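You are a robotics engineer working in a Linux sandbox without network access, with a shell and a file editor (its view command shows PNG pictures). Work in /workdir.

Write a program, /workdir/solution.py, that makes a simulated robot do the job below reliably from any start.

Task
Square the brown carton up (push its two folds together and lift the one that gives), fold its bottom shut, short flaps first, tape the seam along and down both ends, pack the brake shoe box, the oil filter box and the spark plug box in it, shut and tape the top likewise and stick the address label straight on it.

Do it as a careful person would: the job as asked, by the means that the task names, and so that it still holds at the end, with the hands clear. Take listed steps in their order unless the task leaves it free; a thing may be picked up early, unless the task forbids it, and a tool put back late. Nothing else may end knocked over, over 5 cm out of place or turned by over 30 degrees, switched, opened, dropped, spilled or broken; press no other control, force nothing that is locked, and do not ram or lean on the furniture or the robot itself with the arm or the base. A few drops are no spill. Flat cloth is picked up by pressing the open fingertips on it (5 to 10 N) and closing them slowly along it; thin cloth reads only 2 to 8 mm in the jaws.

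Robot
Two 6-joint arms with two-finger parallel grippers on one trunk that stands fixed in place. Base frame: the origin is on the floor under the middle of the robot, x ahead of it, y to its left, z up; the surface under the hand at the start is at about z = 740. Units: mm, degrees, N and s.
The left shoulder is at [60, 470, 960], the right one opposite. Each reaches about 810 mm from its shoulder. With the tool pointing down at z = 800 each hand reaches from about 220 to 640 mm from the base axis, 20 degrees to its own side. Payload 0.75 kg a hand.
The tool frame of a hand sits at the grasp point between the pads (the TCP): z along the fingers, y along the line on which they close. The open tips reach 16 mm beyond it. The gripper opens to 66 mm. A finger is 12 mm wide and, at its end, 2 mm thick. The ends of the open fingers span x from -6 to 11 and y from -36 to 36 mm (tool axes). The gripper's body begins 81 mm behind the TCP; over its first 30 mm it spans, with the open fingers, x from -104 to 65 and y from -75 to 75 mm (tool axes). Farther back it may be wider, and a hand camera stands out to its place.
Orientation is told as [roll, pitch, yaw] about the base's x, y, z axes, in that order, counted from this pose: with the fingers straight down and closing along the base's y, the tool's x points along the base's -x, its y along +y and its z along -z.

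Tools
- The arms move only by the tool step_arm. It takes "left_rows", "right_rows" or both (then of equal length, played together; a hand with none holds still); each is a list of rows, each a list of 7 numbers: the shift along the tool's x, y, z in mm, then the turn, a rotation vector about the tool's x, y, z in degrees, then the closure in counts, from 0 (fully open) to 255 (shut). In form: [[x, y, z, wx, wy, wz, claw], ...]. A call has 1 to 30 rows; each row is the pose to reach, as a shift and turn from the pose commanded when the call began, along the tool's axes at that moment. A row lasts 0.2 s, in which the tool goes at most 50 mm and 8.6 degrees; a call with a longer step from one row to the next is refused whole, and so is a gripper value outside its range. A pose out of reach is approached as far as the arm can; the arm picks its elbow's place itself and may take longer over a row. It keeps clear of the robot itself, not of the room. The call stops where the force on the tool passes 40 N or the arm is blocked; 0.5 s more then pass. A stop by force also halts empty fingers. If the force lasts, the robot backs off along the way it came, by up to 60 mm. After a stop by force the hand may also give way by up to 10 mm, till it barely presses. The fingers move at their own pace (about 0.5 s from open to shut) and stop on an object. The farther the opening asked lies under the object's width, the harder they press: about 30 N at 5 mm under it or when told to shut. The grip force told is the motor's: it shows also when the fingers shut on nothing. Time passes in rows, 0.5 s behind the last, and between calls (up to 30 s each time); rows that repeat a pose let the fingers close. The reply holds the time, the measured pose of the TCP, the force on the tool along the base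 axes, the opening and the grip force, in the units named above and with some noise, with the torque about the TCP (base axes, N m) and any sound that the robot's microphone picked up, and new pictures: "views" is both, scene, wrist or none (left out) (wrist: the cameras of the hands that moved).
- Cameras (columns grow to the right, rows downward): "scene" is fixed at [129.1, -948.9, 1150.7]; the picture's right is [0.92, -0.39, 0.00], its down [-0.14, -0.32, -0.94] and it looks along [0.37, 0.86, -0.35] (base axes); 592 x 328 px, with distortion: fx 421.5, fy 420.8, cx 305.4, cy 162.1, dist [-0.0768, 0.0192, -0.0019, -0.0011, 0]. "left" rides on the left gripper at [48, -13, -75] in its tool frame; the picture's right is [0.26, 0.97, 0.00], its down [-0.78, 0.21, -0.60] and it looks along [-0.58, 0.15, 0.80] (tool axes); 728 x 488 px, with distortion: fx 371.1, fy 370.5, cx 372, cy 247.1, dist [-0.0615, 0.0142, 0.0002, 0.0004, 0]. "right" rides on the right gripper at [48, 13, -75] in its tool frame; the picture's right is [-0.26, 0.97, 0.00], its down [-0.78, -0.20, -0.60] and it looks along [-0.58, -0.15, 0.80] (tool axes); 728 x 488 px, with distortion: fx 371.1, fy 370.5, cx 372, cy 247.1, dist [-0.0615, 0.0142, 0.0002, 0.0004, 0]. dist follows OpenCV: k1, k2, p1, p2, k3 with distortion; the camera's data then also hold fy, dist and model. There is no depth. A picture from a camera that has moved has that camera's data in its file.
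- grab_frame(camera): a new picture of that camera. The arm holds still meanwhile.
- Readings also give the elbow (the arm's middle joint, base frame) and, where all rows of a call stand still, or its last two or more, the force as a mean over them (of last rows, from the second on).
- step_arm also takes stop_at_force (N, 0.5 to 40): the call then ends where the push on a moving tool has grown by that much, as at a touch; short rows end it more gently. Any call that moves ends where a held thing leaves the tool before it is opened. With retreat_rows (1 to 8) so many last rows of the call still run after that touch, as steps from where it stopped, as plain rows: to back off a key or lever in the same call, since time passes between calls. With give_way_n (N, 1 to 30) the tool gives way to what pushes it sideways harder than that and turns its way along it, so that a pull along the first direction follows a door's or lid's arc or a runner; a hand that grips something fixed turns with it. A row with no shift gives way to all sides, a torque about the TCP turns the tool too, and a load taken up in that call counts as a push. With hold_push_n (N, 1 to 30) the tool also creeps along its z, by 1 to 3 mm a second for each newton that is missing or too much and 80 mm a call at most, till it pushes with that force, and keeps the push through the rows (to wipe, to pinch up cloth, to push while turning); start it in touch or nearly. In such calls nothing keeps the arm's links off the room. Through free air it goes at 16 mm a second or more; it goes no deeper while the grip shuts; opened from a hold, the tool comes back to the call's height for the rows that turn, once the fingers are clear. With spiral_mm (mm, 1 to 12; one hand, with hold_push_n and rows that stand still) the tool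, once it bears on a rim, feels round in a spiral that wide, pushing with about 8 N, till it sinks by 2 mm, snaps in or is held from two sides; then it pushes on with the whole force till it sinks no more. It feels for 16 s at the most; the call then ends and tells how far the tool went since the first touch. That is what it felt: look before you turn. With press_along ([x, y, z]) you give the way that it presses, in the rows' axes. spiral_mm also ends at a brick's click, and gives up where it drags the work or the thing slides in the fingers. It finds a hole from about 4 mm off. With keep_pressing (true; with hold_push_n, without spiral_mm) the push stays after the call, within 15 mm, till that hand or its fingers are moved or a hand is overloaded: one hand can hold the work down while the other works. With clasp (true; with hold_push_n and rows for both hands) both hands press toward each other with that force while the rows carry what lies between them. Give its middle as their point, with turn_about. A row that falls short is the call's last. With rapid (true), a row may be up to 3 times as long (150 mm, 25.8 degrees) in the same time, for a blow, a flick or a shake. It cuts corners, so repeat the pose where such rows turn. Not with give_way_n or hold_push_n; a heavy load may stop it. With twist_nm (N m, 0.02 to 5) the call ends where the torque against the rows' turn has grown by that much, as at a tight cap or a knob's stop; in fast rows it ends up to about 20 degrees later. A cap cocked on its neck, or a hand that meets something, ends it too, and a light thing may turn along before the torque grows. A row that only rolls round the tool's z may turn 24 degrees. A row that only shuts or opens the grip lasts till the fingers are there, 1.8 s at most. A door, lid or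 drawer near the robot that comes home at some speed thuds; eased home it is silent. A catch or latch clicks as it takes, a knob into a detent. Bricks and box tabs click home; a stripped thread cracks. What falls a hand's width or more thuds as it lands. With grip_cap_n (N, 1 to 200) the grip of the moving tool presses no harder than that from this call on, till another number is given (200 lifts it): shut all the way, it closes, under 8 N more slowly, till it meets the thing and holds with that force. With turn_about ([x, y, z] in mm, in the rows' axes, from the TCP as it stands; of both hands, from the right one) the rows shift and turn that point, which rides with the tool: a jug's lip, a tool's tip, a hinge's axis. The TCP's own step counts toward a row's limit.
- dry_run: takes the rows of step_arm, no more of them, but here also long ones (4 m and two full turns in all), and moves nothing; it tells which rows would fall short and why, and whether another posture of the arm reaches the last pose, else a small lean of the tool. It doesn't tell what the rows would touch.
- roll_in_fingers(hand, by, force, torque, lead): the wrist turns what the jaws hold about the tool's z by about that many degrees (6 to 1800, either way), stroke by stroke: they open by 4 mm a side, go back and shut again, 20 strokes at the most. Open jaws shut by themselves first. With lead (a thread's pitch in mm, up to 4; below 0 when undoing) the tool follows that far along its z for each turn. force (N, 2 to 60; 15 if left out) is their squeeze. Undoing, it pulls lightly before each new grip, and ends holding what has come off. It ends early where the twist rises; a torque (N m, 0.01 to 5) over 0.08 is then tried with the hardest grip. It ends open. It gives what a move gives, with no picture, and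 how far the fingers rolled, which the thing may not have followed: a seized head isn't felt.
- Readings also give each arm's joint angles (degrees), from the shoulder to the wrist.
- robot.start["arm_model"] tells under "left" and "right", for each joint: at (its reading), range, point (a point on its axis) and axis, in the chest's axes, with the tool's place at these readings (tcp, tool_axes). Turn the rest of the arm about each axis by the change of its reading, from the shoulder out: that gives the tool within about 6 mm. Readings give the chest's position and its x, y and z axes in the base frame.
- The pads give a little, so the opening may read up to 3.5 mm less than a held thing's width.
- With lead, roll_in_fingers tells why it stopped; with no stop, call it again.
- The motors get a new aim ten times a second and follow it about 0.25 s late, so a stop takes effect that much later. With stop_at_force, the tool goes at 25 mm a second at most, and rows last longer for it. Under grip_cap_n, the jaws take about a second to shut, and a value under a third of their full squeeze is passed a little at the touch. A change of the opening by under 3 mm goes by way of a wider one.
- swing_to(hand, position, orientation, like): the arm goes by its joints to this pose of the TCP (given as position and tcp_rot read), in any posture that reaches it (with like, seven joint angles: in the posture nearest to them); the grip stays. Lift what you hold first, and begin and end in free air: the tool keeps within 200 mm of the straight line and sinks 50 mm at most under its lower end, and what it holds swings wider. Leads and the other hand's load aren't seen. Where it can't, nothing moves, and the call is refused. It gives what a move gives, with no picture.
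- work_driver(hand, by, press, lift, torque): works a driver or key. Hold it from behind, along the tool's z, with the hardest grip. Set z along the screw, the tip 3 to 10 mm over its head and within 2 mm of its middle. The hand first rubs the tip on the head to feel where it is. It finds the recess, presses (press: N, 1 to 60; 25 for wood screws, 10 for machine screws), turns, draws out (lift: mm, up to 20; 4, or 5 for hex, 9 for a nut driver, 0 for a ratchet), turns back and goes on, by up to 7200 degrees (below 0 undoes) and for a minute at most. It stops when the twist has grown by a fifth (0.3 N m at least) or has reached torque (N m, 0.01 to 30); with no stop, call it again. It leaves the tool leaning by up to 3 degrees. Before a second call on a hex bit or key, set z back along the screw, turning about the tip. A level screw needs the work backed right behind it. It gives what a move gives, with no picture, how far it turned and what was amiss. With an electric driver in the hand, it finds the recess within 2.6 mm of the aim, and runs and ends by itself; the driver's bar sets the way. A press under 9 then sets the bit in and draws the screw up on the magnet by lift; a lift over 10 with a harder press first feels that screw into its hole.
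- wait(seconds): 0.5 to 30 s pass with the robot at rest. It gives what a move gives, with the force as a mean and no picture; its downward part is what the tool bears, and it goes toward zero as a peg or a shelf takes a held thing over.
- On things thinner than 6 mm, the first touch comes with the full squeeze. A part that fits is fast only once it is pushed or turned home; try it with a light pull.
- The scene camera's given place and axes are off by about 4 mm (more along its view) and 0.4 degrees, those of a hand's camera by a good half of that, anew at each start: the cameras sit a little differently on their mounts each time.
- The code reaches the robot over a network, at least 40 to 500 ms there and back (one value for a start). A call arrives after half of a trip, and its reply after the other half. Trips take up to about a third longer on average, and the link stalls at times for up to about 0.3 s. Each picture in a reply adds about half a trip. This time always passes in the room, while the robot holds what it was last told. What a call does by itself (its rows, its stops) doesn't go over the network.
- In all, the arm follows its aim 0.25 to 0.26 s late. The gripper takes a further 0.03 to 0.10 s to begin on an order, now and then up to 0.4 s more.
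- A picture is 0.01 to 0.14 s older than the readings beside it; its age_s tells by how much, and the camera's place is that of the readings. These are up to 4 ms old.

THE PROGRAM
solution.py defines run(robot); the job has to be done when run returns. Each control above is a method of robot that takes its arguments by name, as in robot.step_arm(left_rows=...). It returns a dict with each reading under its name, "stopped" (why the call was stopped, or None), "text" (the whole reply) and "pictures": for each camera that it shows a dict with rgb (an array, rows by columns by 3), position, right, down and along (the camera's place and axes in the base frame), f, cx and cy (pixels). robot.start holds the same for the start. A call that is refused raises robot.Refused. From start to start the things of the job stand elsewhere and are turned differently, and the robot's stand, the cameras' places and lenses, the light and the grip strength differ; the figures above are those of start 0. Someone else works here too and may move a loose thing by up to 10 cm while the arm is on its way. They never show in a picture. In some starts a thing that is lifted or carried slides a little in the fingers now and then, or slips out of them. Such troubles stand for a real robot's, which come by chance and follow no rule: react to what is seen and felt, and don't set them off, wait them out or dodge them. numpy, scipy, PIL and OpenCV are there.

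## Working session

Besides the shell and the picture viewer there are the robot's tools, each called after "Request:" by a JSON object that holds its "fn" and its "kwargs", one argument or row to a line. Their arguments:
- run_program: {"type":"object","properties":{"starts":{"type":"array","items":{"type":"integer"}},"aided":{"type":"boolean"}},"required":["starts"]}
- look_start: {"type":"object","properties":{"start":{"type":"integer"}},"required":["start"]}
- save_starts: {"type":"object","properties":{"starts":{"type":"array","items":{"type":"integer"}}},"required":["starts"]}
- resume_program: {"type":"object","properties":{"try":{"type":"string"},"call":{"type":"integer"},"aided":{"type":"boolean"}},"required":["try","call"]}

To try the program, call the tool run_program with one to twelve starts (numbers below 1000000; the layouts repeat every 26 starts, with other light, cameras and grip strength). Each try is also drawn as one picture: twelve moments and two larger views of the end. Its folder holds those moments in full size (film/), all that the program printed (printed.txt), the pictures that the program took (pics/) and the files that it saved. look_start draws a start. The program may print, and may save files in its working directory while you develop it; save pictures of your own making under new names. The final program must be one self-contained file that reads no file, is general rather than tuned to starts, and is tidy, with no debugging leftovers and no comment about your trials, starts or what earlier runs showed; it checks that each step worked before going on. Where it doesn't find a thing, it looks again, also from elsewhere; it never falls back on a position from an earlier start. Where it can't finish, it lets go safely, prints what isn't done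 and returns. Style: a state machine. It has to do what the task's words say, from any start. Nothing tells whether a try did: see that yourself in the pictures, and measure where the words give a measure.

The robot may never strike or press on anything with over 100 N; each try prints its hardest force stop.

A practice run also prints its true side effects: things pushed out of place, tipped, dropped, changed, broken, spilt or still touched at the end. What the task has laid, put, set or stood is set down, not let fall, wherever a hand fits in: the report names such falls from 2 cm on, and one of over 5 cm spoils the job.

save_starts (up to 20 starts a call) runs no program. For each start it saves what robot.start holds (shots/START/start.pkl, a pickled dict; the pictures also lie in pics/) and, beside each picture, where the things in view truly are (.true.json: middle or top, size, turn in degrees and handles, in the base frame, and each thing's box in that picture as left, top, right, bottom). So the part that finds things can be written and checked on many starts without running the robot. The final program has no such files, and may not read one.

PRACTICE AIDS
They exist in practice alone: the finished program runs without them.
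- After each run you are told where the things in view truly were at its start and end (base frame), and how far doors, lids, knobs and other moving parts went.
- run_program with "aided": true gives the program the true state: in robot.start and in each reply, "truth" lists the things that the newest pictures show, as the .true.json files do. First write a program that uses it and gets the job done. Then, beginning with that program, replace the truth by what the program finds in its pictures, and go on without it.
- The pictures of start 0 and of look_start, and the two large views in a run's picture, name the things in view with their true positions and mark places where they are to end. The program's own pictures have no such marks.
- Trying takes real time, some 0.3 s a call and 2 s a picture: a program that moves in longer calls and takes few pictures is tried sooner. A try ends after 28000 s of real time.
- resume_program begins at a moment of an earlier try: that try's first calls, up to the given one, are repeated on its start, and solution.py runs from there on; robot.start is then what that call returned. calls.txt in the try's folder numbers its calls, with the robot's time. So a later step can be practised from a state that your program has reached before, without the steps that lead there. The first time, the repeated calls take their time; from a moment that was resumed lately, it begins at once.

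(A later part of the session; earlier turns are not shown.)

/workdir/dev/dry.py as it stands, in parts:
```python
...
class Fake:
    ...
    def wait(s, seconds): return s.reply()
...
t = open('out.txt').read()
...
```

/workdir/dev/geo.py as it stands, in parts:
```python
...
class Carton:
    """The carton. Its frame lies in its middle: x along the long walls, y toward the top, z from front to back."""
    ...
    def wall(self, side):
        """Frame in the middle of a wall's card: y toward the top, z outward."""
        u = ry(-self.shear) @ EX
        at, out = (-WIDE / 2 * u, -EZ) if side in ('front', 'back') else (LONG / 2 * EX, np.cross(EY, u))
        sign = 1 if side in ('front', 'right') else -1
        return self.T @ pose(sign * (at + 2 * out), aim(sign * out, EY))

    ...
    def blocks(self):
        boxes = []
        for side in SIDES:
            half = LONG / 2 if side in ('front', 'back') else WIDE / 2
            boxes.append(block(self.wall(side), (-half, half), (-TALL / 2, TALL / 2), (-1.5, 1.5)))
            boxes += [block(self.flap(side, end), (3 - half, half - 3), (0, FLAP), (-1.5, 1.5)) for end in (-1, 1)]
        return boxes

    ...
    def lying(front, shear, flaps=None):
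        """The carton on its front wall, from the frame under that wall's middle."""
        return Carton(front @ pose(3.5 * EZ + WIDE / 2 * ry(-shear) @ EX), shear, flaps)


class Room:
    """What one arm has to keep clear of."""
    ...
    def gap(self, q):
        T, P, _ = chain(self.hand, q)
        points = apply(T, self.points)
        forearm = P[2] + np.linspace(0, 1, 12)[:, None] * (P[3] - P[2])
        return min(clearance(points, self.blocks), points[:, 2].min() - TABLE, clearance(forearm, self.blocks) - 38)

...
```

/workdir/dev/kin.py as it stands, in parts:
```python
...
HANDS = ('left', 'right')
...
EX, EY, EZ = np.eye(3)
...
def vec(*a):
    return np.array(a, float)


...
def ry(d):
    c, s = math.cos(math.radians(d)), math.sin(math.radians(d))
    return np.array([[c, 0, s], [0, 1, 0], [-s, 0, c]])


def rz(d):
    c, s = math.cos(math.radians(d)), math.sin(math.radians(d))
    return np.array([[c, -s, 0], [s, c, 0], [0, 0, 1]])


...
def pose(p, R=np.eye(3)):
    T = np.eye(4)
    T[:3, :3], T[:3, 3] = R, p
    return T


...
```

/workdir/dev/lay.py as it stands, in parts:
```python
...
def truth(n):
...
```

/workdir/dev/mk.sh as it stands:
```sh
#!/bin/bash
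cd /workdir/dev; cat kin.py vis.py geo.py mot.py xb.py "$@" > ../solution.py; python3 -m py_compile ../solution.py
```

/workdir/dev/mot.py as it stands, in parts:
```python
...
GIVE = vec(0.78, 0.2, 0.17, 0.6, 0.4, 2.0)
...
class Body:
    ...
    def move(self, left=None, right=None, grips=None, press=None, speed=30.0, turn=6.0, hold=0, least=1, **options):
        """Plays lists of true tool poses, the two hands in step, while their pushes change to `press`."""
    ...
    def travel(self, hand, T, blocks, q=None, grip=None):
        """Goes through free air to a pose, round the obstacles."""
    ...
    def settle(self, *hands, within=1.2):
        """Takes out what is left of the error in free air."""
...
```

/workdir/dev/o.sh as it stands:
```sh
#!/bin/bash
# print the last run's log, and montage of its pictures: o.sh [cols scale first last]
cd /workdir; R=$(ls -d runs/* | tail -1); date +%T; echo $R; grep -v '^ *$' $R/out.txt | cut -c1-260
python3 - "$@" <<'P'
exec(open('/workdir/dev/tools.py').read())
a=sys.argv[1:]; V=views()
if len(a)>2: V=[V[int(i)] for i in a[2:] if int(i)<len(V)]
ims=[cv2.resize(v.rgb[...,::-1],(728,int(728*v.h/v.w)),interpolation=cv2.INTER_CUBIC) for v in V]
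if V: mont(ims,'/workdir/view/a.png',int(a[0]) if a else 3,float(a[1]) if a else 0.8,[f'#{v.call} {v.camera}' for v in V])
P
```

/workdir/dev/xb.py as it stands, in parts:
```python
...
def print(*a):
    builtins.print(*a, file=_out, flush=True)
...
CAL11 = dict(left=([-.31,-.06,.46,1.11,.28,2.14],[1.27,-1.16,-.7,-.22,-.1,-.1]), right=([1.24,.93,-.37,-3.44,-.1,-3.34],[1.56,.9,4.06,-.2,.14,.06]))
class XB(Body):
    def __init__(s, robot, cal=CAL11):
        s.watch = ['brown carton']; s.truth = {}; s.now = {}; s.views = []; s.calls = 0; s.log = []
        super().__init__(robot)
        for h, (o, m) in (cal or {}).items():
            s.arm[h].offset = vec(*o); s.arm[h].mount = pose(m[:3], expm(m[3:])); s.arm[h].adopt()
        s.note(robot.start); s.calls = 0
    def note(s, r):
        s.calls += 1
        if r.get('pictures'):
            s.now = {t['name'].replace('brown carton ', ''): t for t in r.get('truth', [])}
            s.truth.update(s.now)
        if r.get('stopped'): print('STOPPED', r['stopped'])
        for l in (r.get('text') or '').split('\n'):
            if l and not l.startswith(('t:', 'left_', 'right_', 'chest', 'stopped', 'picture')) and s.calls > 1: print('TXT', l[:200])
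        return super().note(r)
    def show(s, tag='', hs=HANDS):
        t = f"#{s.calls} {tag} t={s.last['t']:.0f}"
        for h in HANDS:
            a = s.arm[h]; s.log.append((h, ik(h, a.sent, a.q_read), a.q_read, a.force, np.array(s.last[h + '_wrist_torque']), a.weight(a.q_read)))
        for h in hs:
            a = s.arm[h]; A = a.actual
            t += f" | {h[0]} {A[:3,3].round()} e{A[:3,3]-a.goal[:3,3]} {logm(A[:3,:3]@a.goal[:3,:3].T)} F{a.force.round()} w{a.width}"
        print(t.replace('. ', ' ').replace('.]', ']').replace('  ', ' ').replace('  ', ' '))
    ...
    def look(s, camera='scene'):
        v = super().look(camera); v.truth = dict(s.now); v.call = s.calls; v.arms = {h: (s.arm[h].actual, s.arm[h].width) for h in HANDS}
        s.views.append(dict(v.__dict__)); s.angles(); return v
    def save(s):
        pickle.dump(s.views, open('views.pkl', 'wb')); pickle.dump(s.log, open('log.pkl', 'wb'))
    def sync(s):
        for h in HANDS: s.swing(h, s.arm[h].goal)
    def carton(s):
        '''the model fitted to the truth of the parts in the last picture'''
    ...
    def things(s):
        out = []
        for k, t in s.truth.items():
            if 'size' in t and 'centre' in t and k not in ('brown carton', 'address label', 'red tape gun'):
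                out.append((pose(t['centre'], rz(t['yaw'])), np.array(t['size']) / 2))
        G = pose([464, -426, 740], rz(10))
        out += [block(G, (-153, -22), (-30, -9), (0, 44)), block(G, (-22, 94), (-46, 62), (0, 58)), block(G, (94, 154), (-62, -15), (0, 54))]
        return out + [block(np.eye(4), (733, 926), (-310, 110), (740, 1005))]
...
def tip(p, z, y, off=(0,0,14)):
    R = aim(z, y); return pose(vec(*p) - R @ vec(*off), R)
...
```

View /workdir/runs/019_start11/film.png

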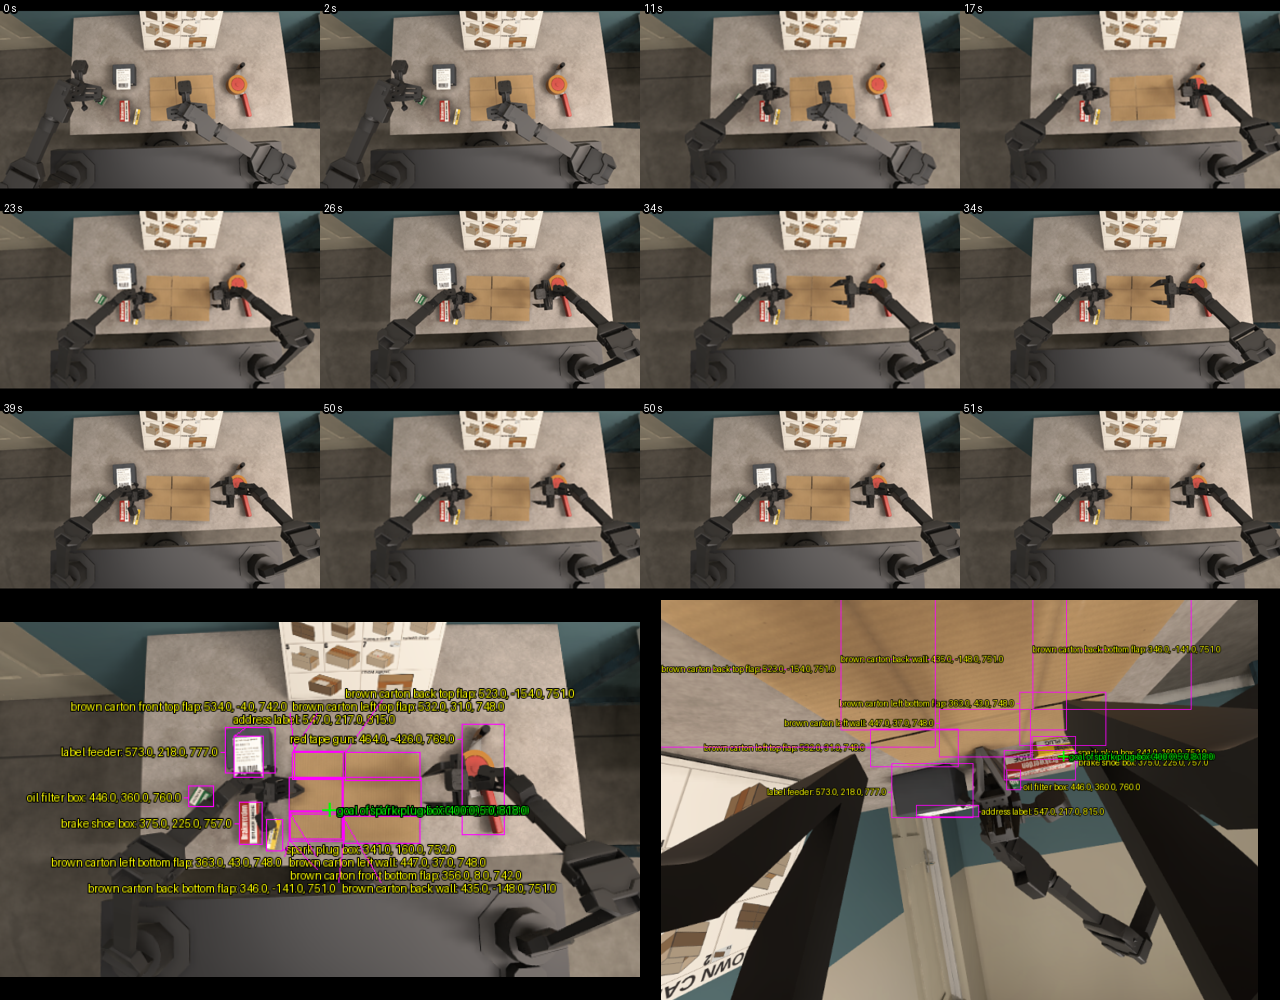

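```bash
cd /workdir/dev && sed -i "s/if l and not l.startswith(('t:', 'left_', 'right_', 'chest', 'stopped', 'picture'))/if l and not l.startswith(('t:', 'left', 'right', 'chest', 'stopped', 'picture', 'taken', 'stops so'))/" xb.py && cat > xs.py <<'E'

def cframe(b):
    b.look(); t = b.truth['brown carton']
    return pose([t['centre'][0], t['centre'][1], 740], rz(t['yaw']))
def gaps(b, W=None):
    W = b.things() if W is None else W
    print('     gaps', [round(Room(h, W, b.arm[h].width, 30).gap(b.arm[h].q)) for h in HANDS])
def square(b, C, tops=(95,), yl=-22):
    def L(t, x, z, y=yl): return C @ tip([x, y, z], ry(-t) @ -EZ, EY, (-1.5, 0, 15))
    def Rr(t, x, z, y=-4): return C @ tip([x, y, z - 2.9], ry(t) @ -EZ, -EY, (-1.5, 0, 15))
    def arc(th, rho=150, s=0):
        f = vec(110, 0, 3.5) + ry(-th) @ vec(rho, 0, -(150 - rho) / 4)
        return Rr(min(32 + th * .4, 58), f[0] - s, f[2])
    W = b.things() + Carton.lying(C, 2).blocks()
    b.travel('left', L(25, -122, 30), W, grip=70); b.travel('right', Rr(32, 272, 30), W)
    b.move(left=L(25, -118, 4.5), right=Rr(32, 268, 8.7), speed=5); b.settle(*HANDS, within=0.6); b.show('down'); gaps(b)
    s = 16
    b.move(left=L(25, -110 + s, 4.5, yl - 6), right=Rr(32, 260 - s, 8.7, -8), speed=4); b.show('squeeze')
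    b.move(right=[Rr(32, 260 - s - up * up / 300, 8.7 + up, -8) for up in (20, 45)], speed=4); b.show('up'); b.look()
    b.move(left=[L(25, -100, 4.5), L(35, -105, 5), L(46, -107, 5)], right=[arc(30, 150, 10), arc(42, 148, 5), arc(54, 142, 3)], speed=6, turn=3); b.show('54'); b.look(); gaps(b)
    for top in tops:
        b.move(right=[arc(th, 140) for th in np.linspace(60, top, 8)], speed=8); b.show(f'top {top}'); b.look()
        b.move(right=[arc(th, 140) for th in np.linspace(top, 50, 8)], speed=8); b.show('back'); b.look()
        b.robot.wait(seconds=10); b.look(); b.carton()
E
cat > e_sq3.py <<'E'
def exp(b):
    b.sync()
    C = cframe(b); b.carton(); square(b, C, (90, 105, 120))
E
./mk.sh xs.py e_sq3.py && python3 dry.py 11; cut -c1-200 /tmp/dry/out.txt | grep -v '^     K' | head -30
```

```text
DRY: ok
     lW=2 carton[440, -25, 742] y-90 t0
#9 down t=16 | l [415 107 753] e[-2.6 5.9 -4 ] [0.8 0.7 0.5] F[ 0 -0 -1] w47.88235294117647 | r [ 432 -306 755] e[-4.4 -3.4 -2.6] [-0.5 1 -0.4] F[-1 1 -1] w66.0
     gaps [12, -12]
#10 squeeze t=18 | l [410 76 757] e[-1.5 -0.3 -0.4] [0.4 0.1 0.1] F[ 0 -0 -1] w47.88235294117647 | r [ 431 -277 758] e[-0.7 1.5 -0 ] [-0 0.4 -0.5] F[-1 1 -1] w66.0
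#11 up t=22 | l [410 76 757] e[-1.5 -0.3 -0.4] [0.4 0.1 0.1] F[ 0 -0 -1] w47.88235294117647 | r [ 434 -270 811] e[1.7 1.6 8.5] [ 0 -0.8 0.1] F[-1 1 -1] w66.0
#13 54 t=25 | l [415 98 751] e[-3.4 3.8 -3 ] [0.2 0.8 0.1] F[ 0 -0 -1] w47.88235294117647 | r [ 435 -228 863] e[-1.1 2.2 1.1] [0.3 0.1 0.3] F[-1 1 -1] w66.0
     gaps [-1, 68]
#15 top 90 t=30 | l [415 98 751] e[-3.4 3.8 -3 ] [0.2 0.8 0.1] F[ 0 -0 -1] w47.88235294117647 | r [ 436 -149 889] e[-0.3 2.1 1.3] [ 0.2 0.6 -0.3] F[-1 1 -1] w66.0
#17 back t=34 | l [415 98 751] e[-3.4 3.8 -3 ] [0.2 0.8 0.1] F[ 0 -0 -1] w47.88235294117647 | r [ 435 -242 860] e[-1.4 -2.6 5.5] [-0.2 -0 -0.3] F[-1 1 -1] w66.0
#20 top 105 t=38 | l [415 98 751] e[-3.4 3.8 -3 ] [0.2 0.8 0.1] F[ 0 -0 -1] w47.88235294117647 | r [ 436 -112 885] e[-0.3 2.2 1.7] [ 0.2 0.6 -0.3] F[-1 1 -1] w66.0
#22 back t=43 | l [415 98 751] e[-3.4 3.8 -3 ] [0.2 0.8 0.1] F[ 0 -0 -1] w47.88235294117647 | r [ 432 -243 851] e[-3.7 -3 -3.4] [-0.5 1.2 -0.3] F[-1 1 -1] w66.0
#25 top 120 t=49 | l [415 98 751] e[-3.4 3.8 -3 ] [0.2 0.8 0.1] F[ 0 -0 -1] w47.88235294117647 | r [436 -78 872] e[-0.4 2.3 2 ] [ 0.2 0.5 -0.3] F[-1 1 -1] w66.0
#27 back t=56 | l [415 98 751] e[-3.4 3.8 -3 ] [0.2 0.8 0.1] F[ 0 -0 -1] w47.88235294117647 | r [ 432 -243 851] e[-3.7 -3 -3.4] [-0.5 1.2 -0.3] F[-1 1 -1] w66.0
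```

```bash
cd /workdir/dev && sed -i 's/L(46, -107, 5)/L(43, -107, 5)/' xs.py && ./mk.sh xs.py e_sq3.py
```

```text
(no output)
```

Request:
{"fn": "run_program", "kwargs": {
  "starts": [11],
  "aided": true
}}

```text
start 11: the program ran to its end; ended at 95 s after 33 calls; force stops 0; side effects: carton left is still touched; carton left bottom is still touched; carton back is still touched; picture: runs/020_start11/film.png
truly, at the start (base frame, mm): brown carton middle [440.0, -25.0, 742.0], turned -90.0 degrees; brake shoe box middle [375.0, 225.0, 757.0], turned 0.0 degrees; brown carton inside top [395.0, -25.0, 818.0], turned -90.0 degrees; oil filter box middle [446.0, 360.0, 760.0], turned 148.0 degrees; spark plug box middle [341.0, 160.0, 752.0], turned 167.0 degrees; address label middle [545.0, 220.0, 815.0], turned -90.0 degrees; brown carton front bottom flap middle [351.0, -25.0, 742.0], turned to 0.0 degrees (shut 90.0, open 0.0); brown carton back bottom flap middle [351.0, -175.0, 751.0], turned to 0.0 degrees (shut 90.0, open 0.0); brown carton left bottom flap middle [355.0, 10.0, 748.0], turned to 0.0 degrees (shut 90.0, open 0.0); brown carton back wall middle [440.0, -175.0, 751.0], turned to 178.0 degrees (shut 90.0, open 0.0); brown carton left wall middle [440.0, 10.0, 748.0], turned to 2.0 degrees (shut 90.0, open 0.0); label feeder middle [571.0, 220.0, 777.0], turned -90.0 degrees; brown carton front top flap middle [529.0, -25.0, 742.0], turned to 0.0 degrees (shut 90.0, open 0.0); brown carton left top flap middle [525.0, 10.0, 748.0], turned to 0.0 degrees (shut 90.0, open 0.0); brown carton back top flap middle [529.0, -175.0, 751.0], turned to 0.0 degrees (shut 90.0, open 0.0); red tape gun middle [464.0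, -426.0, 769.0], turned 10.0 degrees
truly, at the end (base frame, mm): brown carton middle [472.0, -20.0, 780.0], turned -89.0 degrees; brake shoe box middle [377.0, 227.0, 757.0], turned 1.0 degrees; oil filter box middle [446.0, 360.0, 760.0], turned 148.0 degrees; spark plug box middle [341.0, 160.0, 752.0], turned 167.0 degrees; address label middle [545.0, 220.0, 815.0], turned -90.0 degrees; brown carton left wall middle [470.0, 116.0, 811.0], turned to 93.1 degrees (shut 90.0, open 0.0); brown carton left bottom flap middle [385.0, 114.0, 812.0], turned to 1.5 degrees (shut 90.0, open 0.0); brown carton left top flap middle [555.0, 117.0, 812.0], turned to 0.0 degrees (shut 90.0, open 0.0); brown carton front bottom flap middle [383.0, -21.0, 780.0], turned to 0.6 degrees (shut 90.0, open 0.0); brown carton right wall middle [472.0, -94.0, 890.0], turned to 93.1 degrees (shut 90.0, open 0.0); brown carton right bottom flap middle [388.0, -89.0, 887.0], turned to 9.7 degrees (shut 90.0, open 0.0); brown carton back wall middle [471.0, 42.0, 921.0], turned to 86.9 degrees (shut 90.0, open 0.0); brown carton front top flap middle [560.0, -19.0, 780.0], turned to 0.2 degrees (shut 90.0, open 0.0); brown carton back bottom flap middle [382.0, 41.0, 921.0], turned to -0.8 degrees (shut 90.0, open 0.0); label feeder middle [571.0, 220.0, 777.0], turned -90.0 degrees; brown carton right top flap middle [557.0, -93.0, 890.0], turned to -0.0 degrees (shut 90.0, open 0.0)
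truly, parts that move: brown carton front bottom flap turns from 90 (shut) to 0 (open) degrees: 0 at the start, 0 to 0.6 on the way, 0.6 at the end; brown carton back bottom flap turns from 90 (shut) to 0 (open) degrees: 0 at the start, -0.8 to 0 on the way, -0.8 at the end; brown carton left bottom flap turns from 90 (shut) to 0 (open) degrees: 0 at the start, 0 to 1.5 on the way, 1.5 at the end; brown carton back wall turns from 90 (shut) to 0 (open) degrees: 178 at the start, 86.9 to 178 on the way, 86.9 at the end; brown carton left wall turns from 90 (shut) to 0 (open) degrees: 2 at the start, 2 to 93.1 on the way, 93.1 at the end; brown carton front top flap turns from 90 (shut) to 0 (open) degrees: 0 at the start, 0 to 0.2 on the way, 0.2 at the end; brown carton left top flap turns from 90 (shut) to 0 (open) degrees: 0 at the start, 0 to 0 on the way, 0 at the end; brown carton back top flap turns from 90 (shut) to 0 (open) degrees: 0 at the start, 0 to 0 on the way, 0 at the end
```

```bash
cd /workdir && dev/o.sh 4 0.5
```

```text
06:30:48
runs/020_start11
     lW=2 carton[440, -25, 742] y-90 t0
     K [ 440.  -100.   746.4] X [  -0. -100.    0.] Y [100.  -0.  -0.] res 0.3
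#9 down t=18 | l [419 100 758] e[ 1.1 -0.4 0.3] [ 0.2 -0.2 0.6] F[ 5 -3 -2] w47.8 | r [ 436 -301 758] e[-0.1 1.3 0.5] [ 0.2 -0.1 0.3] F[2 1 1] w66.0
     gaps [12, -12]
#10 squeeze t=20 | l [424 95 757] e[12.4 18.6 -0 ] [1 0.2 1.4] F[-11 20 14] w48.6 | r [ 438 -297 756] e[ 6.4 -19 -1.3] [-0.6 -0.7 -0.9] F[ -7 -13 5] w66.0
#11 up t=23 | l [425 95 757] e[12.9 18.3 -0 ] [1.1 0.1 1.3] F[-8 19 13] w48.6 | r [ 439 -290 800] e[ 7.4 -18.5 -2.4] [-0.9 -0.8 -1.1] F[ -1 -11 -4] w66.0
     lW=19 carton[444, -27, 742] y-91 t0
#13 54 t=27 | l [426 100 757] e[7.8 7 2.3] [0.1 0.1 0.9] F[-0 8 11] w48.5 | r [ 445 -245 866] e[ 9.3 -14.9 4.1] [ 0.3 -0.7 -1.8] F[ -6 -11 8] w66.0
     lW=53 carton[446, -25, 744] y-90 t1
     gaps [1, 68]
#15 top 90 t=32 | l [426 100 757] e[8.1 6.7 2.5] [-0.1 -0 1.2] F[ 1 4 10] w47.9 | r [ 439 -156 889] e[ 3.1 -4.6 2.1] [ 0.4 -0.4 -0.6] F[-8 -8 4] w66.0
     lW=92 carton[445, -27, 745] y-91 t2
#17 back t=36 | l [426 100 758] e[8.3 6.4 2.7] [-0.1 -0 1.2] F[2 3 9] w47.9 | r [ 437 -238 857] e[0.6 1.5 3 ] [ 0.3 -0.6 0.3] F[ 6 2 -4] w66.0
     lW=54 carton[448, -27, 742] y-90 t0
     lW=53 carton[448, -27, 742] y-90 t0
     K [448.2 -71.9 803.9] X [   1. -100.    0.] Y [100.   1.   0.] res 0.6
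#20 top 105 t=51 | l [430 103 758] e[11.5 9.2 2.6] [-0.2 0.3 2.1] F[-2 6 12] w47.9 | r [ 453 -142 884] e[ 17 -27.4 0.4] [-0.2 -0.9 -2.2] F[-14 -25 9] w66.0
     lW=75 rB=3 rW=75 carton[460, -20, 777] y-86 t19
#22 back t=57 | l [428 100 757] e[9.6 7.2 2.5] [-0.2 -0 1.5] F[1 3 8] w47.9 | r [ 435 -238 854] e[-0.5 1.4 -0.1] [ 0.2 -0.6 0.4] F[0 0 3] w66.0
     lW=52 carton[454, -26, 742] y-89 t0
     lW=52 carton[453, -26, 742] y-89 t0
     K [454.2 -72.1 802.5] X [   2. -100.   -0.] Y [100.   2.   0.] res 0.6
STOPPED stopped in row 24 (right hand): the arm was blocked (hand on something outside); the commanded pose is now the measured one
#25 top 120 t=74 | l [430 105 760] e[11.8 12.2 4.8] [-0.4 -0.2 1.1] F[-1 1 1] w47.9 | r [ 485 -144 869] e[0 0 0] [0 0 0] F[ 6 1 -1] w66.0
     lW=84 rW=84 carton[484, -18, 769] y-78 t15
#28 back t=84 | l [435 108 762] e[17 14.9 7.5] [-0.7 -0.4 1.9] F[-1 2 3] w47.9 | r [ 436 -235 866] e[-0.3 5.1 11.2] [ 0.6 -1.2 0.8] F[-1 0 2] w66.0
     lW=93 rB=10 rW=93 carton[472, -19, 780] y-89 t20
     lW=93 rB=10 rW=93 carton[472, -20, 780] y-89 t20
     K [471.2  11.  850.5] X [  1. -94.  35.] Y [100.   1.   0.] res 0.7
```

View /workdir/view/a.png

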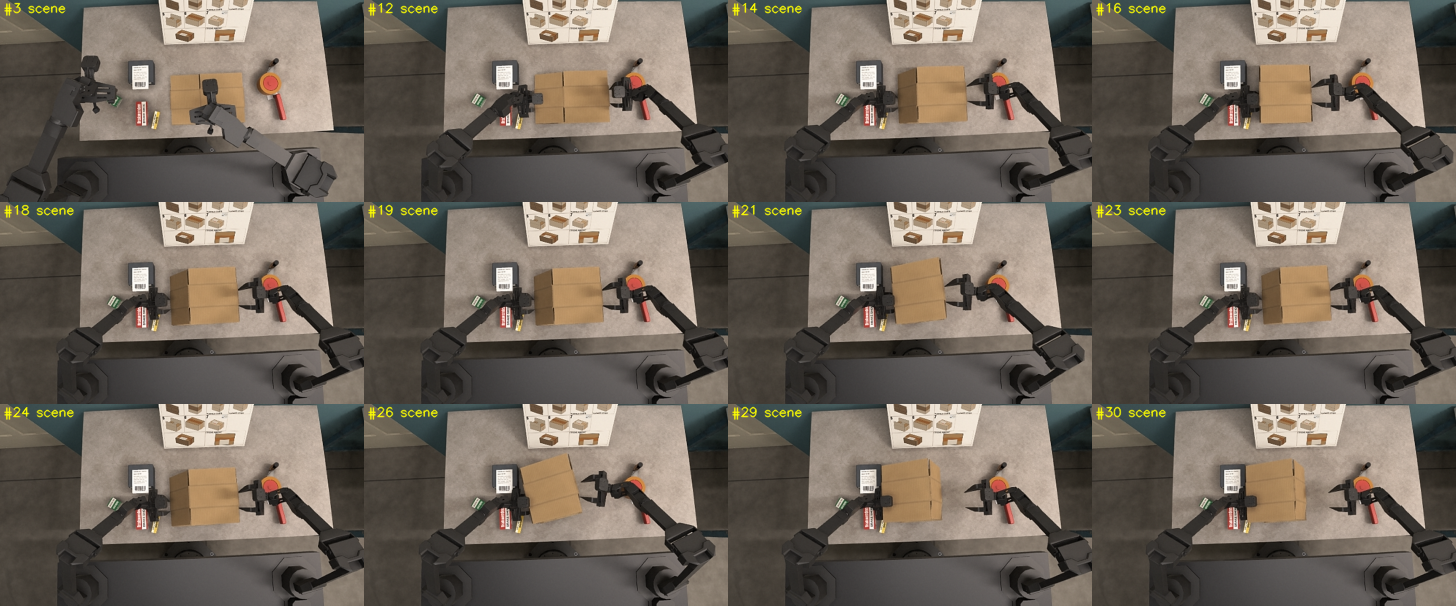

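```bash
cd /workdir && head -12 runs/020_start11/calls.txt | cut -c1-150; tail -3 runs/020_start11/calls.txt | cut -c1-150; cat dev/mk.sh dev/dry.py dev/tools.py
```

```text
1 1.2 s swing_to
2 2.2 s swing_to
3 2.5 s grab_frame
4 6.7 s step_arm
5 12.3 s step_arm
6 14.3 s step_arm
7 15.4 s step_arm
8 16.4 s step_arm
9 17.5 s step_arm
10 19.7 s step_arm
11 23.1 s step_arm
12 23.3 s grab_frame
31 84.0 s grab_frame
32 94.9 s wait
33 95.2 s grab_frame
#!/bin/bash
cd /workdir/dev; cat kin.py vis.py geo.py mot.py xb.py "$@" > ../solution.py; python3 -m py_compile ../solution.py
# kinematic dry run of an experiment build: dry.py [start]
import sys, os, pickle
src = open('/workdir/solution.py').read()
os.makedirs('/tmp/dry', exist_ok=True); os.chdir('/tmp/dry')
exec(src)
class Fake:
    class Refused(Exception): pass
    def __init__(s, n):
        s.start = pickle.load(open(f'/workdir/shots/{n}/start.pkl', 'rb'))
        import json
        tr = []
        for c in ('scene', 'left', 'right'):
            d = json.load(open(f'/workdir/shots/{n}/pics/000_{c}.true.json')); tr += d if isinstance(d, list) else d['things']
        s.start['truth'] = tr
        s.T = {h: read_pose(h, s.start) for h in HANDS}; s.q = {h: joints(h, s.start) for h in HANDS}; s.t = 0; s.w = dict(left=66, right=66)
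    def reply(s, pics=False):
        r = dict(s.start); r['t'] = s.t; r['stopped'] = None; r['text'] = ''
        if not pics: r['pictures'] = {}
        for h in HANDS:
            r[h + '_position'] = s.T[h][:3, 3]; r[h + '_tcp_rot'] = to_rpy(s.T[h][:3, :3]); r[h + '_gripper_width'] = s.w[h]
            r[h + '_joint angles'] = np.insert(s.q[h] * SIGN[h], 2, 0)
        return r
    def step_arm(s, left_rows=None, right_rows=None, **o):
        for h, rows in (('left', left_rows), ('right', right_rows)):
            if rows:
                T0 = s.T[h]
                for r in rows:
                    s.T[h] = T0 @ pose(r[:3], expm(r[3:6])); q = ik(h, s.T[h], s.q[h]); s.q[h] = s.q[h] if q is None else q
                s.w[h] = 66 * (1 - rows[-1][6] / 255)
        s.t += 0.2 * len(left_rows or right_rows) + 1
        return s.reply()
    def swing_to(s, hand, position, orientation, like):
        s.T[hand] = pose(position, from_rpy(orientation)); s.q[hand] = np.delete(like, 2) * SIGN[hand]; return s.reply()
    def grab_frame(s, camera): return s.reply(True)
    def wait(s, seconds): return s.reply()
def gunhold(b, g=-120): return pose([-120, -19.5, 29], ry(-92) @ DOWN)
DRY = True
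run(Fake(int(sys.argv[1]) if len(sys.argv) > 1 else 11))
t = open('out.txt').read()
builtins.print('DRY: ' + (('FAIL ' + [l for l in t.split('\n') if l.startswith('#')][-1][:30] + '\n' + '\n'.join(t.strip().split('\n')[-4:])) if 'Traceback' in t else 'ok'))
import sys,pickle,glob,os
exec(open('/workdir/dev/kin.py').read()); exec(open('/workdir/dev/vis.py').read())
sys.path.insert(0,'/workdir/dev')
from mont import mont
np.set_printoptions(suppress=True, precision=1, linewidth=200)
def lastrun(): return sorted(glob.glob('/workdir/runs/*'))[-1]
def views(run=None):
    out=[]
    for d in pickle.load(open((run or lastrun())+'/views.pkl','rb')):
        v=View.__new__(View); v.__dict__.update(d); out.append(v)
    return out
def ortho(v,F,xr,yr,z,s=4,step=10):
    gx,gy=np.meshgrid(np.arange(xr[0],xr[1],1/s),np.arange(yr[1],yr[0],-1/s))
    uv=v.project(apply(F,np.stack([gx,gy,np.full_like(gx,z)],-1))).astype(np.float32)
    im=cv2.remap(v.rgb[...,::-1],uv[...,0],uv[...,1],cv2.INTER_CUBIC); im=(255*(im/255.)**0.7).astype(np.uint8); o=im.copy()
    for x in range(math.ceil(xr[0]/step)*step,xr[1],step):
        u=int((x-xr[0])*s); cv2.line(o,(u,0),(u,im.shape[0]),(255,255,0),1)
        if x%(2*step)==0: cv2.putText(im,str(x),(u+1,im.shape[0]-4),0,0.4,(0,0,255),1)
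    for y in range(math.ceil(yr[0]/step)*step,yr[1],step):
        u=int((yr[1]-y)*s); cv2.line(o,(0,u),(im.shape[1],u),(255,255,0),1)
        if y%(2*step)==0: cv2.putText(im,str(y),(2,u-1),0,0.4,(0,0,255),1)
    return cv2.addWeighted(im,0.75,o,0.25,0)
def tri(obs):
    A=np.zeros((3,3));b=np.zeros(3)
    for v,px in obs:
        d=unit(v.rays([px])[0]); M=np.eye(3)-np.outer(d,d); A+=M; b+=M@v.T[:3,3]
    p=np.linalg.solve(A,b); return p,[round(float(np.linalg.norm(v.project(p)-px)),1) for v,px in obs]
```

```bash
cd /workdir/dev && python3 - <<'E'
s = open('xb.py').read()
s = s.replace("""class XB(Body):
    def __init__(s, robot, cal=CAL11):
""", """CK = None
class Proxy:
    def __init__(s, robot, body): s.r, s.b, s.start, s.Refused = robot, body, robot.start, robot.Refused
    def __getattr__(s, name):
        def call(**k):
            s.b.snap(); return getattr(s.r, name)(**k)
        return call
class XB(Body):
    def snap(s):
        s.states[s.calls] = pickle.dumps(dict(arms={h: s.arm[h].__dict__ for h in HANDS}, truth=s.truth, now=s.now, calls=s.calls, v=s.v,
            K=getattr(s, 'K', Carton(np.eye(4))).__dict__, last={k: v for k, v in s.last.items() if k not in ('pictures', 'arm_model')}))
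    def wait(s, t): s.note(s.robot.wait(seconds=t))
    def __init__(s, robot, cal=CAL11):
        s.states = {}; s.v = {}; robot = Proxy(robot, s)
""")
s = s.replace("""        s.note(robot.start); s.calls = 0
""", """        s.note(robot.start); s.calls = 0
        if CK:
            import base64, zlib
            c = pickle.loads(zlib.decompress(base64.b64decode(CK)))
            for h in HANDS: s.arm[h].__dict__.update(c['arms'][h])
            s.truth, s.now, s.calls, s.v = c['truth'], c['now'], c['calls'], c['v']; s.K = Carton(np.eye(4)); s.K.__dict__.update(c['K'])
""")
s = s.replace("""        pickle.dump(s.views,""", """        s.snap(); pickle.dump(s.states, open('states.pkl', 'wb'))
        pickle.dump(s.views,""")
open('xb.py', 'w').write(s)
s = open('dry.py').read()
s = s.replace("""        s.start['truth'] = tr
""", """        s.start['truth'] = tr
        if CK:
            import base64, zlib
            c = pickle.loads(zlib.decompress(base64.b64decode(CK))); s.start.update(c['last']); s.start['truth'] = list(c['now'].values())
""").replace("s.t = 0; s.w = dict(left=66, right=66)", """s.t = 0; s.w = dict(left=66, right=66)
        if CK: s.T = {h: c['arms'][h]['sent'] for h in HANDS}""")
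open('dry.py', 'w').write(s)
E
cat > ck.py <<'E'
# ck.py RUN CALL -> ck_state.py
import sys, pickle, glob, base64, zlib
d = glob.glob(f'/workdir/runs/{int(sys.argv[1]):03d}_*')[0]
st = pickle.load(open(d + '/states.pkl', 'rb'))[int(sys.argv[2])]
open('/workdir/dev/ck_state.py', 'w').write('\nCK = %r\n' % base64.b64encode(zlib.compress(st)))
print(d)
E
cat > xs.py <<'E'

DZ = dict(left=0, right=-2.9)
def cframe(b):
    b.look(); t = b.truth['brown carton']
    return pose([t['centre'][0], t['centre'][1], 740], rz(t['yaw']))
def gaps(b, W=None):
    W = b.things() if W is None else W
    print('     gaps', [round(Room(h, W, b.arm[h].width, 30).gap(b.arm[h].q)) for h in HANDS])
def square(b, C, top=118, yl=-22):
    def L(t, x, z, y=yl): return C @ tip([x, y, z], ry(-t) @ -EZ, EY, (-1.5, 0, 15))
    def Rr(t, x, z, y=-4): return C @ tip([x, y, z - 2.9], ry(t) @ -EZ, -EY, (-1.5, 0, 15))
    def arc(th, rho=150, s=0):
        f = vec(110, 0, 3.5) + ry(-th) @ vec(rho, 0, -(150 - rho) / 4)
        return Rr(min(32 + th * .4, 58), f[0] - s, f[2])
    def larc(th, rho, t):
        f = vec(-110, 0, 3.5) + ry(-th) @ vec(rho, 0, 3.5)
        return L(t, f[0], f[2], -12)
    W = b.things() + Carton.lying(C, 2).blocks()
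    b.travel('left', L(25, -122, 30), W, grip=70); b.travel('right', Rr(32, 272, 30), W)
    b.move(left=L(25, -118, 4.5), right=Rr(32, 268, 8.7), speed=5); b.settle(*HANDS, within=0.6); b.show('down')
    s = 16
    b.move(left=L(25, -110 + s, 4.5, yl - 6), right=Rr(32, 260 - s, 8.7, -8), speed=4); b.show('squeeze')
    b.move(right=[Rr(32, 260 - s - up * up / 300, 8.7 + up, -8) for up in (20, 45)], speed=4); b.show('up'); b.look()
    b.move(left=[L(25, -100, 4.5), L(35, -105, 5), L(43, -109, 5)], right=[arc(30, 150, 10), arc(42, 148, 5), arc(54, 142, 2)], speed=6, turn=3); b.show('54'); b.look()
    b.move(left=L(43, -113, 5), right=[arc(th, 140) for th in np.linspace(60, 86, 6)], speed=8); b.show('86'); b.look()
    b.move(left=[L(43, -121, 8), L(52, -121, 58, -12), larc(88, 55, 52)], speed=8); b.show('left up'); b.look()
    for a in ((92, 98, 104), (108, 113, top)):
        b.move(left=[larc(th, 55, 52) for th in a], right=[arc(th, 140) for th in a], speed=6); b.show(f'{a[-1]}'); b.look(); gaps(b)
    a = np.linspace(top, 88, 6)
    b.move(left=[pose(-C[:3, 0] * (top - th) * 0.9) @ larc(th, 55, 52) for th in a], right=[pose(C[:3, 0] * (top - th) * 0.5) @ arc(th, 140) for th in a], speed=6); b.show('back'); b.look()
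    b.wait(5); b.look(); b.carton()
E
cat > e_sq3.py <<'E'
def exp(b):
    b.sync()
    C = cframe(b); b.carton(); square(b, C)
E
./mk.sh xs.py e_sq3.py && python3 dry.py 11; grep gaps /tmp/dry/out.txt
```

```text
DRY: ok
     gaps [20, 129]
     gaps [15, 117]
```

Request:
{"fn": "run_program", "kwargs": {
  "starts": [11],
  "aided": true
}}

```text
start 11: the program ran to its end; ended at 51 s after 26 calls; force stops 0; side effects: carton right is still touched; picture: runs/021_start11/film.png
truly, at the start (base frame, mm): brown carton middle [440.0, -25.0, 742.0], turned -90.0 degrees; brake shoe box middle [375.0, 225.0, 757.0], turned 0.0 degrees; brown carton inside top [395.0, -25.0, 818.0], turned -90.0 degrees; oil filter box middle [446.0, 360.0, 760.0], turned 148.0 degrees; spark plug box middle [341.0, 160.0, 752.0], turned 167.0 degrees; address label middle [545.0, 220.0, 815.0], turned -90.0 degrees; brown carton front bottom flap middle [351.0, -25.0, 742.0], turned to 0.0 degrees (shut 90.0, open 0.0); brown carton back bottom flap middle [351.0, -175.0, 751.0], turned to 0.0 degrees (shut 90.0, open 0.0); brown carton left bottom flap middle [355.0, 10.0, 748.0], turned to 0.0 degrees (shut 90.0, open 0.0); brown carton back wall middle [440.0, -175.0, 751.0], turned to 178.0 degrees (shut 90.0, open 0.0); brown carton left wall middle [440.0, 10.0, 748.0], turned to 2.0 degrees (shut 90.0, open 0.0); label feeder middle [571.0, 220.0, 777.0], turned -90.0 degrees; brown carton front top flap middle [529.0, -25.0, 742.0], turned to 0.0 degrees (shut 90.0, open 0.0); brown carton left top flap middle [525.0, 10.0, 748.0], turned to 0.0 degrees (shut 90.0, open 0.0); brown carton back top flap middle [529.0, -175.0, 751.0], turned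 to 0.0 degrees (shut 90.0, open 0.0); red tape gun middle [464.0, -426.0, 769.0], turned 10.0 degrees
truly, at the end (base frame, mm): brown carton middle [438.0, -2.0, 742.0], turned -90.0 degrees; brake shoe box middle [372.0, 229.0, 757.0], turned 0.0 degrees; oil filter box middle [446.0, 360.0, 760.0], turned 148.0 degrees; spark plug box middle [341.0, 160.0, 752.0], turned 167.0 degrees; address label middle [545.0, 220.0, 815.0], turned -90.0 degrees; brown carton left wall middle [438.0, 90.0, 817.0], turned to 74.7 degrees (shut 90.0, open 0.0); brown carton right wall middle [437.0, -133.0, 816.0], turned to 74.7 degrees (shut 90.0, open 0.0); brown carton left bottom flap middle [353.0, 91.0, 817.0], turned to -0.0 degrees (shut 90.0, open 0.0); brown carton left top flap middle [523.0, 90.0, 817.0], turned to -0.0 degrees (shut 90.0, open 0.0); brown carton right bottom flap middle [352.0, -133.0, 815.0], turned to -0.0 degrees (shut 90.0, open 0.0); brown carton right top flap middle [522.0, -134.0, 815.0], turned to -0.0 degrees (shut 90.0, open 0.0); brown carton back wall middle [438.0, -41.0, 890.0], turned to 105.3 degrees (shut 90.0, open 0.0); brown carton back bottom flap middle [349.0, -41.0, 890.0], turned to 0.0 degrees (shut 90.0, open 0.0); brown carton back top flap middle [527.0, -42.0, 890.0], turned to 0.0 degrees (shut 90.0, open 0.0); brown carton front bottom flap middle [349.0, -1.0, 742.0], turned to 0.3 degrees (shut 90.0, open 0.0); brown carton front top flap middle [527.0, -2.0, 742.0], turned to 0.2 degrees (shut 90.0, open 0.0)
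truly, parts that move: brown carton front bottom flap turns from 90 (shut) to 0 (open) degrees: 0 at the start, 0 to 0.4 on the way, 0.3 at the end; brown carton back bottom flap turns from 90 (shut) to 0 (open) degrees: 0 at the start, 0 to 0 on the way, 0 at the end; brown carton left bottom flap turns from 90 (shut) to 0 (open) degrees: 0 at the start, 0 to 0 on the way, -0 at the end; brown carton back wall turns from 90 (shut) to 0 (open) degrees: 178 at the start, 63 to 178 on the way, 105.3 at the end; brown carton left wall turns from 90 (shut) to 0 (open) degrees: 2 at the start, 2 to 117 on the way, 74.7 at the end; brown carton front top flap turns from 90 (shut) to 0 (open) degrees: 0 at the start, 0 to 0.2 on the way, 0.2 at the end; brown carton left top flap turns from 90 (shut) to 0 (open) degrees: 0 at the start, 0 to 0 on the way, -0 at the end; brown carton back top flap turns from 90 (shut) to 0 (open) degrees: 0 at the start, 0 to 0 on the way, 0 at the end
```

```bash
cd /workdir && dev/o.sh 4 0.5
```

```text
06:36:48
runs/021_start11
     lW=2 carton[440, -25, 742] y-90 t0
     K [ 440.  -100.   746.4] X [  -0. -100.    0.] Y [100.  -0.  -0.] res 0.3
#9 down t=17 | l [419 101 758] e[ 0.8 -0 0.2] [-0.1 -0.2 -0.4] F[-1 4 10] w48.3 | r [ 437 -302 760] e[1.4 0.5 2.5] [-0.2 -0.5 -0 ] F[0 1 2] w66.0
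#10 squeeze t=19 | l [426 94 758] e[14 17.5 0.4] [ 0.6 -0.4 0.7] F[-10 21 15] w48.6 | r [ 440 -298 757] e[ 8.2 -19.7 -1 ] [-0.9 -1 -1.4] F[ -3 -12 5] w66.0
#11 up t=23 | l [426 94 758] e[14.2 17.2 0.4] [ 0.7 -0.4 0.7] F[-7 18 14] w48.6 | r [ 439 -293 799] e[ 7.1 -22 -3.4] [-1.4 -0.3 -1.5] F[ 0 -11 -5] w66.0
     lW=14 carton[444, -28, 746] y-91 t2
#13 54 t=27 | l [427 100 758] e[9.1 4.6 2.9] [-0.1 -0.9 0.5] F[2 4 8] w47.9 | r [ 444 -245 867] e[ 8.4 -13.7 4.5] [ 0.2 -0.6 -1.4] F[ -7 -11 9] w66.0
     lW=53 carton[446, -26, 744] y-91 t1
#15 86 t=30 | l [427 101 758] e[8.5 1.4 3.1] [-0.2 -1.1 0.5] F[ 6 -2 -0] w47.9 | r [ 444 -164 896] e[ 7.7 -3.6 8.9] [ 1 -0.4 -1.6] F[-5 -6 6] w66.0
     lW=89 carton[445, -26, 746] y-91 t2
#17 left up t=34 | l [427 100 801] e[-0.9 0.4 -5.3] [ 0.3 -0 -0.2] F[-7 7 2] w48.1 | r [ 440 -162 890] e[ 4.5 -1.2 3.2] [ 0.2 -0.3 -1 ] F[-1 -2 2] w66.0
     lW=99 carton[445, -25, 767] y-92 t13
#19 104 t=37 | l [429 115 799] e[ 0.9 0.2 -4.9] [ 0.4 -0.2 -0.3] F[ 6 -3 -7] w47.9 | r [ 441 -121 885] e[ 4.6 -3.5 0.8] [ 0.1 -0.1 -1.1] F[-7 -6 2] w66.0
     lW=110 carton[446, -10, 767] y-92 t13
     gaps [20, 129]
#21 118 t=40 | l [436 135 796] e[ 8.2 8.4 -2.7] [ 0 -0.5 1 ] F[-2 6 3] w47.9 | r [445 -96 877] e[ 9.4 -11.3 4.5] [ 0.4 -0.4 -1.5] F[ -9 -11 8] w66.0
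     lW=117 rW=117 carton[450, -3, 766] y-92 t13
     gaps [15, 117]
#23 back t=44 | l [429 128 804] e[ 1.3 1.3 -2.7] [ 0.3 -0.4 -0.1] F[ 3 -1 -4] w47.9 | r [ 435 -169 886] e[-0.6 1.6 -1 ] [-0.1 -0 0.2] F[ 7 3 -3] w66.0
     lW=75 carton[438, -2, 742] y-90 t0
     K [437.8 -21.6 816. ] X [  -0. -100.   -0.] Y [100.  -0.   0.] res 0.7
```

```bash
cd /workdir/dev && cat > e_a.py <<'E'
def exp(b):
    C = pose([445, -26, 740], rz(-91))
    def L(t, x, z, y=-22): return C @ tip([x, y, z], ry(-t) @ -EZ, EY, (-1.5, 0, 15))
    def Rr(t, x, z, y=-4): return C @ tip([x, y, z - 2.9], ry(t) @ -EZ, -EY, (-1.5, 0, 15))
    def both(th, s=0):
        g = max(0, th - 92)
        l = vec(110, 0, 5) + ry(g) @ vec(-222, 0, 0); f = vec(110, 0, 3.5) + ry(g - th) @ vec(140, 0, -2.5)
        return L(43 + g / 3, l[0] - s, l[2]), Rr(58, f[0] + s, f[2])
    for a in ((92, 98, 104, 110, 116), (122, 128, 134, 138)):
        P = [both(th) for th in a]
        b.move(left=[p[0] for p in P], right=[p[1] for p in P], speed=8); b.show(f'{a[-1]}'); b.look(); b.carton()
    b.wait(2)
    P = [both(th) for th in np.linspace(138, 92, 8)]
    b.move(left=[p[0] for p in P], right=[p[1] for p in P], speed=8); b.show('back'); b.look(); b.carton()
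    b.move(left=L(43, -130, 5), right=Rr(58, 200, 140), speed=6); b.look(); b.wait(10); b.look(); b.carton()
E
python3 ck.py 21 16 && ./mk.sh ck_state.py xs.py e_a.py && python3 dry.py 11
```

```text
/workdir/runs/021_start11
DRY: ok
```

Request:
{"fn": "resume_program", "kwargs": {
  "try": "021_start11",
  "call": 16,
  "aided": true
}}

```text
start 11: the program ran to its end; ended at 64 s after 11 calls; force stops 0; side effects: pk label is still touched; picture: runs/022_start11/film.png
truly, at the start (base frame, mm): brown carton middle [440.0, -25.0, 742.0], turned -90.0 degrees; brake shoe box middle [375.0, 225.0, 757.0], turned 0.0 degrees; brown carton inside top [395.0, -25.0, 818.0], turned -90.0 degrees; oil filter box middle [446.0, 360.0, 760.0], turned 148.0 degrees; spark plug box middle [341.0, 160.0, 752.0], turned 167.0 degrees; address label middle [545.0, 220.0, 815.0], turned -90.0 degrees; brown carton front bottom flap middle [351.0, -25.0, 742.0], turned to 0.0 degrees (shut 90.0, open 0.0); brown carton back bottom flap middle [351.0, -175.0, 751.0], turned to 0.0 degrees (shut 90.0, open 0.0); brown carton left bottom flap middle [355.0, 10.0, 748.0], turned to 0.0 degrees (shut 90.0, open 0.0); brown carton back wall middle [440.0, -175.0, 751.0], turned to 178.0 degrees (shut 90.0, open 0.0); brown carton left wall middle [440.0, 10.0, 748.0], turned to 2.0 degrees (shut 90.0, open 0.0); label feeder middle [571.0, 220.0, 777.0], turned -90.0 degrees; brown carton front top flap middle [529.0, -25.0, 742.0], turned to 0.0 degrees (shut 90.0, open 0.0); brown carton left top flap middle [525.0, 10.0, 748.0], turned to 0.0 degrees (shut 90.0, open 0.0); brown carton back top flap middle [529.0, -175.0, 751.0], turned to 0.0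 degrees (shut 90.0, open 0.0); red tape gun middle [464.0, -426.0, 769.0], turned 10.0 degrees
truly, at the end (base frame, mm): brown carton middle [447.0, -29.0, 742.0], turned -92.0 degrees; brake shoe box middle [373.0, 231.0, 757.0], turned 2.0 degrees; oil filter box middle [446.0, 360.0, 760.0], turned 148.0 degrees; spark plug box middle [341.0, 160.0, 752.0], turned 167.0 degrees; address label middle [545.0, 220.0, 815.0], turned -90.0 degrees; brown carton left wall middle [450.0, 81.0, 819.0], turned to 88.6 degrees (shut 90.0, open 0.0); brown carton left bottom flap middle [365.0, 84.0, 819.0], turned to 0.0 degrees (shut 90.0, open 0.0); brown carton right wall middle [443.0, -142.0, 819.0], turned to 88.6 degrees (shut 90.0, open 0.0); brown carton left top flap middle [535.0, 79.0, 819.0], turned to 0.0 degrees (shut 90.0, open 0.0); brown carton right bottom flap middle [358.0, -139.0, 818.0], turned to -0.0 degrees (shut 90.0, open 0.0); brown carton front bottom flap middle [358.0, -26.0, 742.0], turned to 0.4 degrees (shut 90.0, open 0.0); brown carton right top flap middle [528.0, -145.0, 818.0], turned to -0.0 degrees (shut 90.0, open 0.0); brown carton front top flap middle [536.0, -32.0, 742.0], turned to 0.3 degrees (shut 90.0, open 0.0); label feeder middle [571.0, 220.0, 777.0], turned -90.0 degrees; brown carton back wall middle [447.0, -32.0, 895.0], turned to 91.4 degrees (shut 90.0, open 0.0); brown carton back bottom flap middle [358.0, -29.0, 895.0], turned to 0.0 degrees (shut 90.0, open 0.0)
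truly, parts that move: brown carton front bottom flap turns from 90 (shut) to 0 (open) degrees: 0 at the start, 0 to 0.4 on the way, 0.4 at the end; brown carton back bottom flap turns from 90 (shut) to 0 (open) degrees: 0 at the start, 0 to 0 on the way, 0 at the end; brown carton left bottom flap turns from 90 (shut) to 0 (open) degrees: 0 at the start, 0 to 0 on the way, 0 at the end; brown carton back wall turns from 90 (shut) to 0 (open) degrees: 178 at the start, 45 to 178 on the way, 91.4 at the end; brown carton left wall turns from 90 (shut) to 0 (open) degrees: 2 at the start, 2 to 135 on the way, 88.6 at the end; brown carton front top flap turns from 90 (shut) to 0 (open) degrees: 0 at the start, 0 to 0.3 on the way, 0.3 at the end; brown carton left top flap turns from 90 (shut) to 0 (open) degrees: 0 at the start, 0 to 0 on the way, 0 at the end; brown carton back top flap turns from 90 (shut) to 0 (open) degrees: 0 at the start, 0 to 0 on the way, 0 at the end
```

```bash
cd /workdir && dev/o.sh 4 0.5
```

```text
06:40:08
runs/022_start11
#17 116 t=34 | l [427 80 838] e[ 2.6 0.1 -5.2] [0.3 0.1 0.3] F[ 1 0 -6] w47.9 | r [ 442 -151 888] e[ 3 -4.1 1 ] [ 0.2 -0 -0.8] F[-3 -4 3] w66.0
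     lW=117 carton[445, -38, 787] y-92 t24
     K [445.5 -34.3 863.3] X [ -3. -92. -40.] Y [100.  -3.  -1.] res 0.7
#19 138 t=38 | l [430 40 906] e[ 5.7 7.5 -5.2] [ 0.4 -0.2 0.5] F[-1 6 -5] w47.9 | r [ 444 -154 887] e[ 5.6 -7 0 ] [ 0 -0.1 -1.1] F[-3 -6 2] w66.0
     lW=135 carton[447, -55, 821] y-92 t46
     K [447.6 -56.9 897.1] X [ -3. -70. -72.] Y [100.  -2.  -1.] res 0.8
#22 back t=48 | l [431 103 759] e[6.2 5.2 3.7] [-0.5 -0.6 0.7] F[-8 9 16] w47.9 | r [ 443 -152 887] e[ 3.8 -4.6 0 ] [ 0.1 0 -1 ] F[-4 -6 2] w66.0
     lW=94 carton[447, -28, 746] y-92 t2
     K [447.1 -25.3 822.6] X [  -4. -100.   -4.] Y [100.  -4.  -0.] res 0.6
     lW=89 carton[447, -29, 742] y-92 t0
     K [446.7 -30.4 818.5] X [  -3. -100.   -0.] Y [100.  -3.   0.] res 0.7
```

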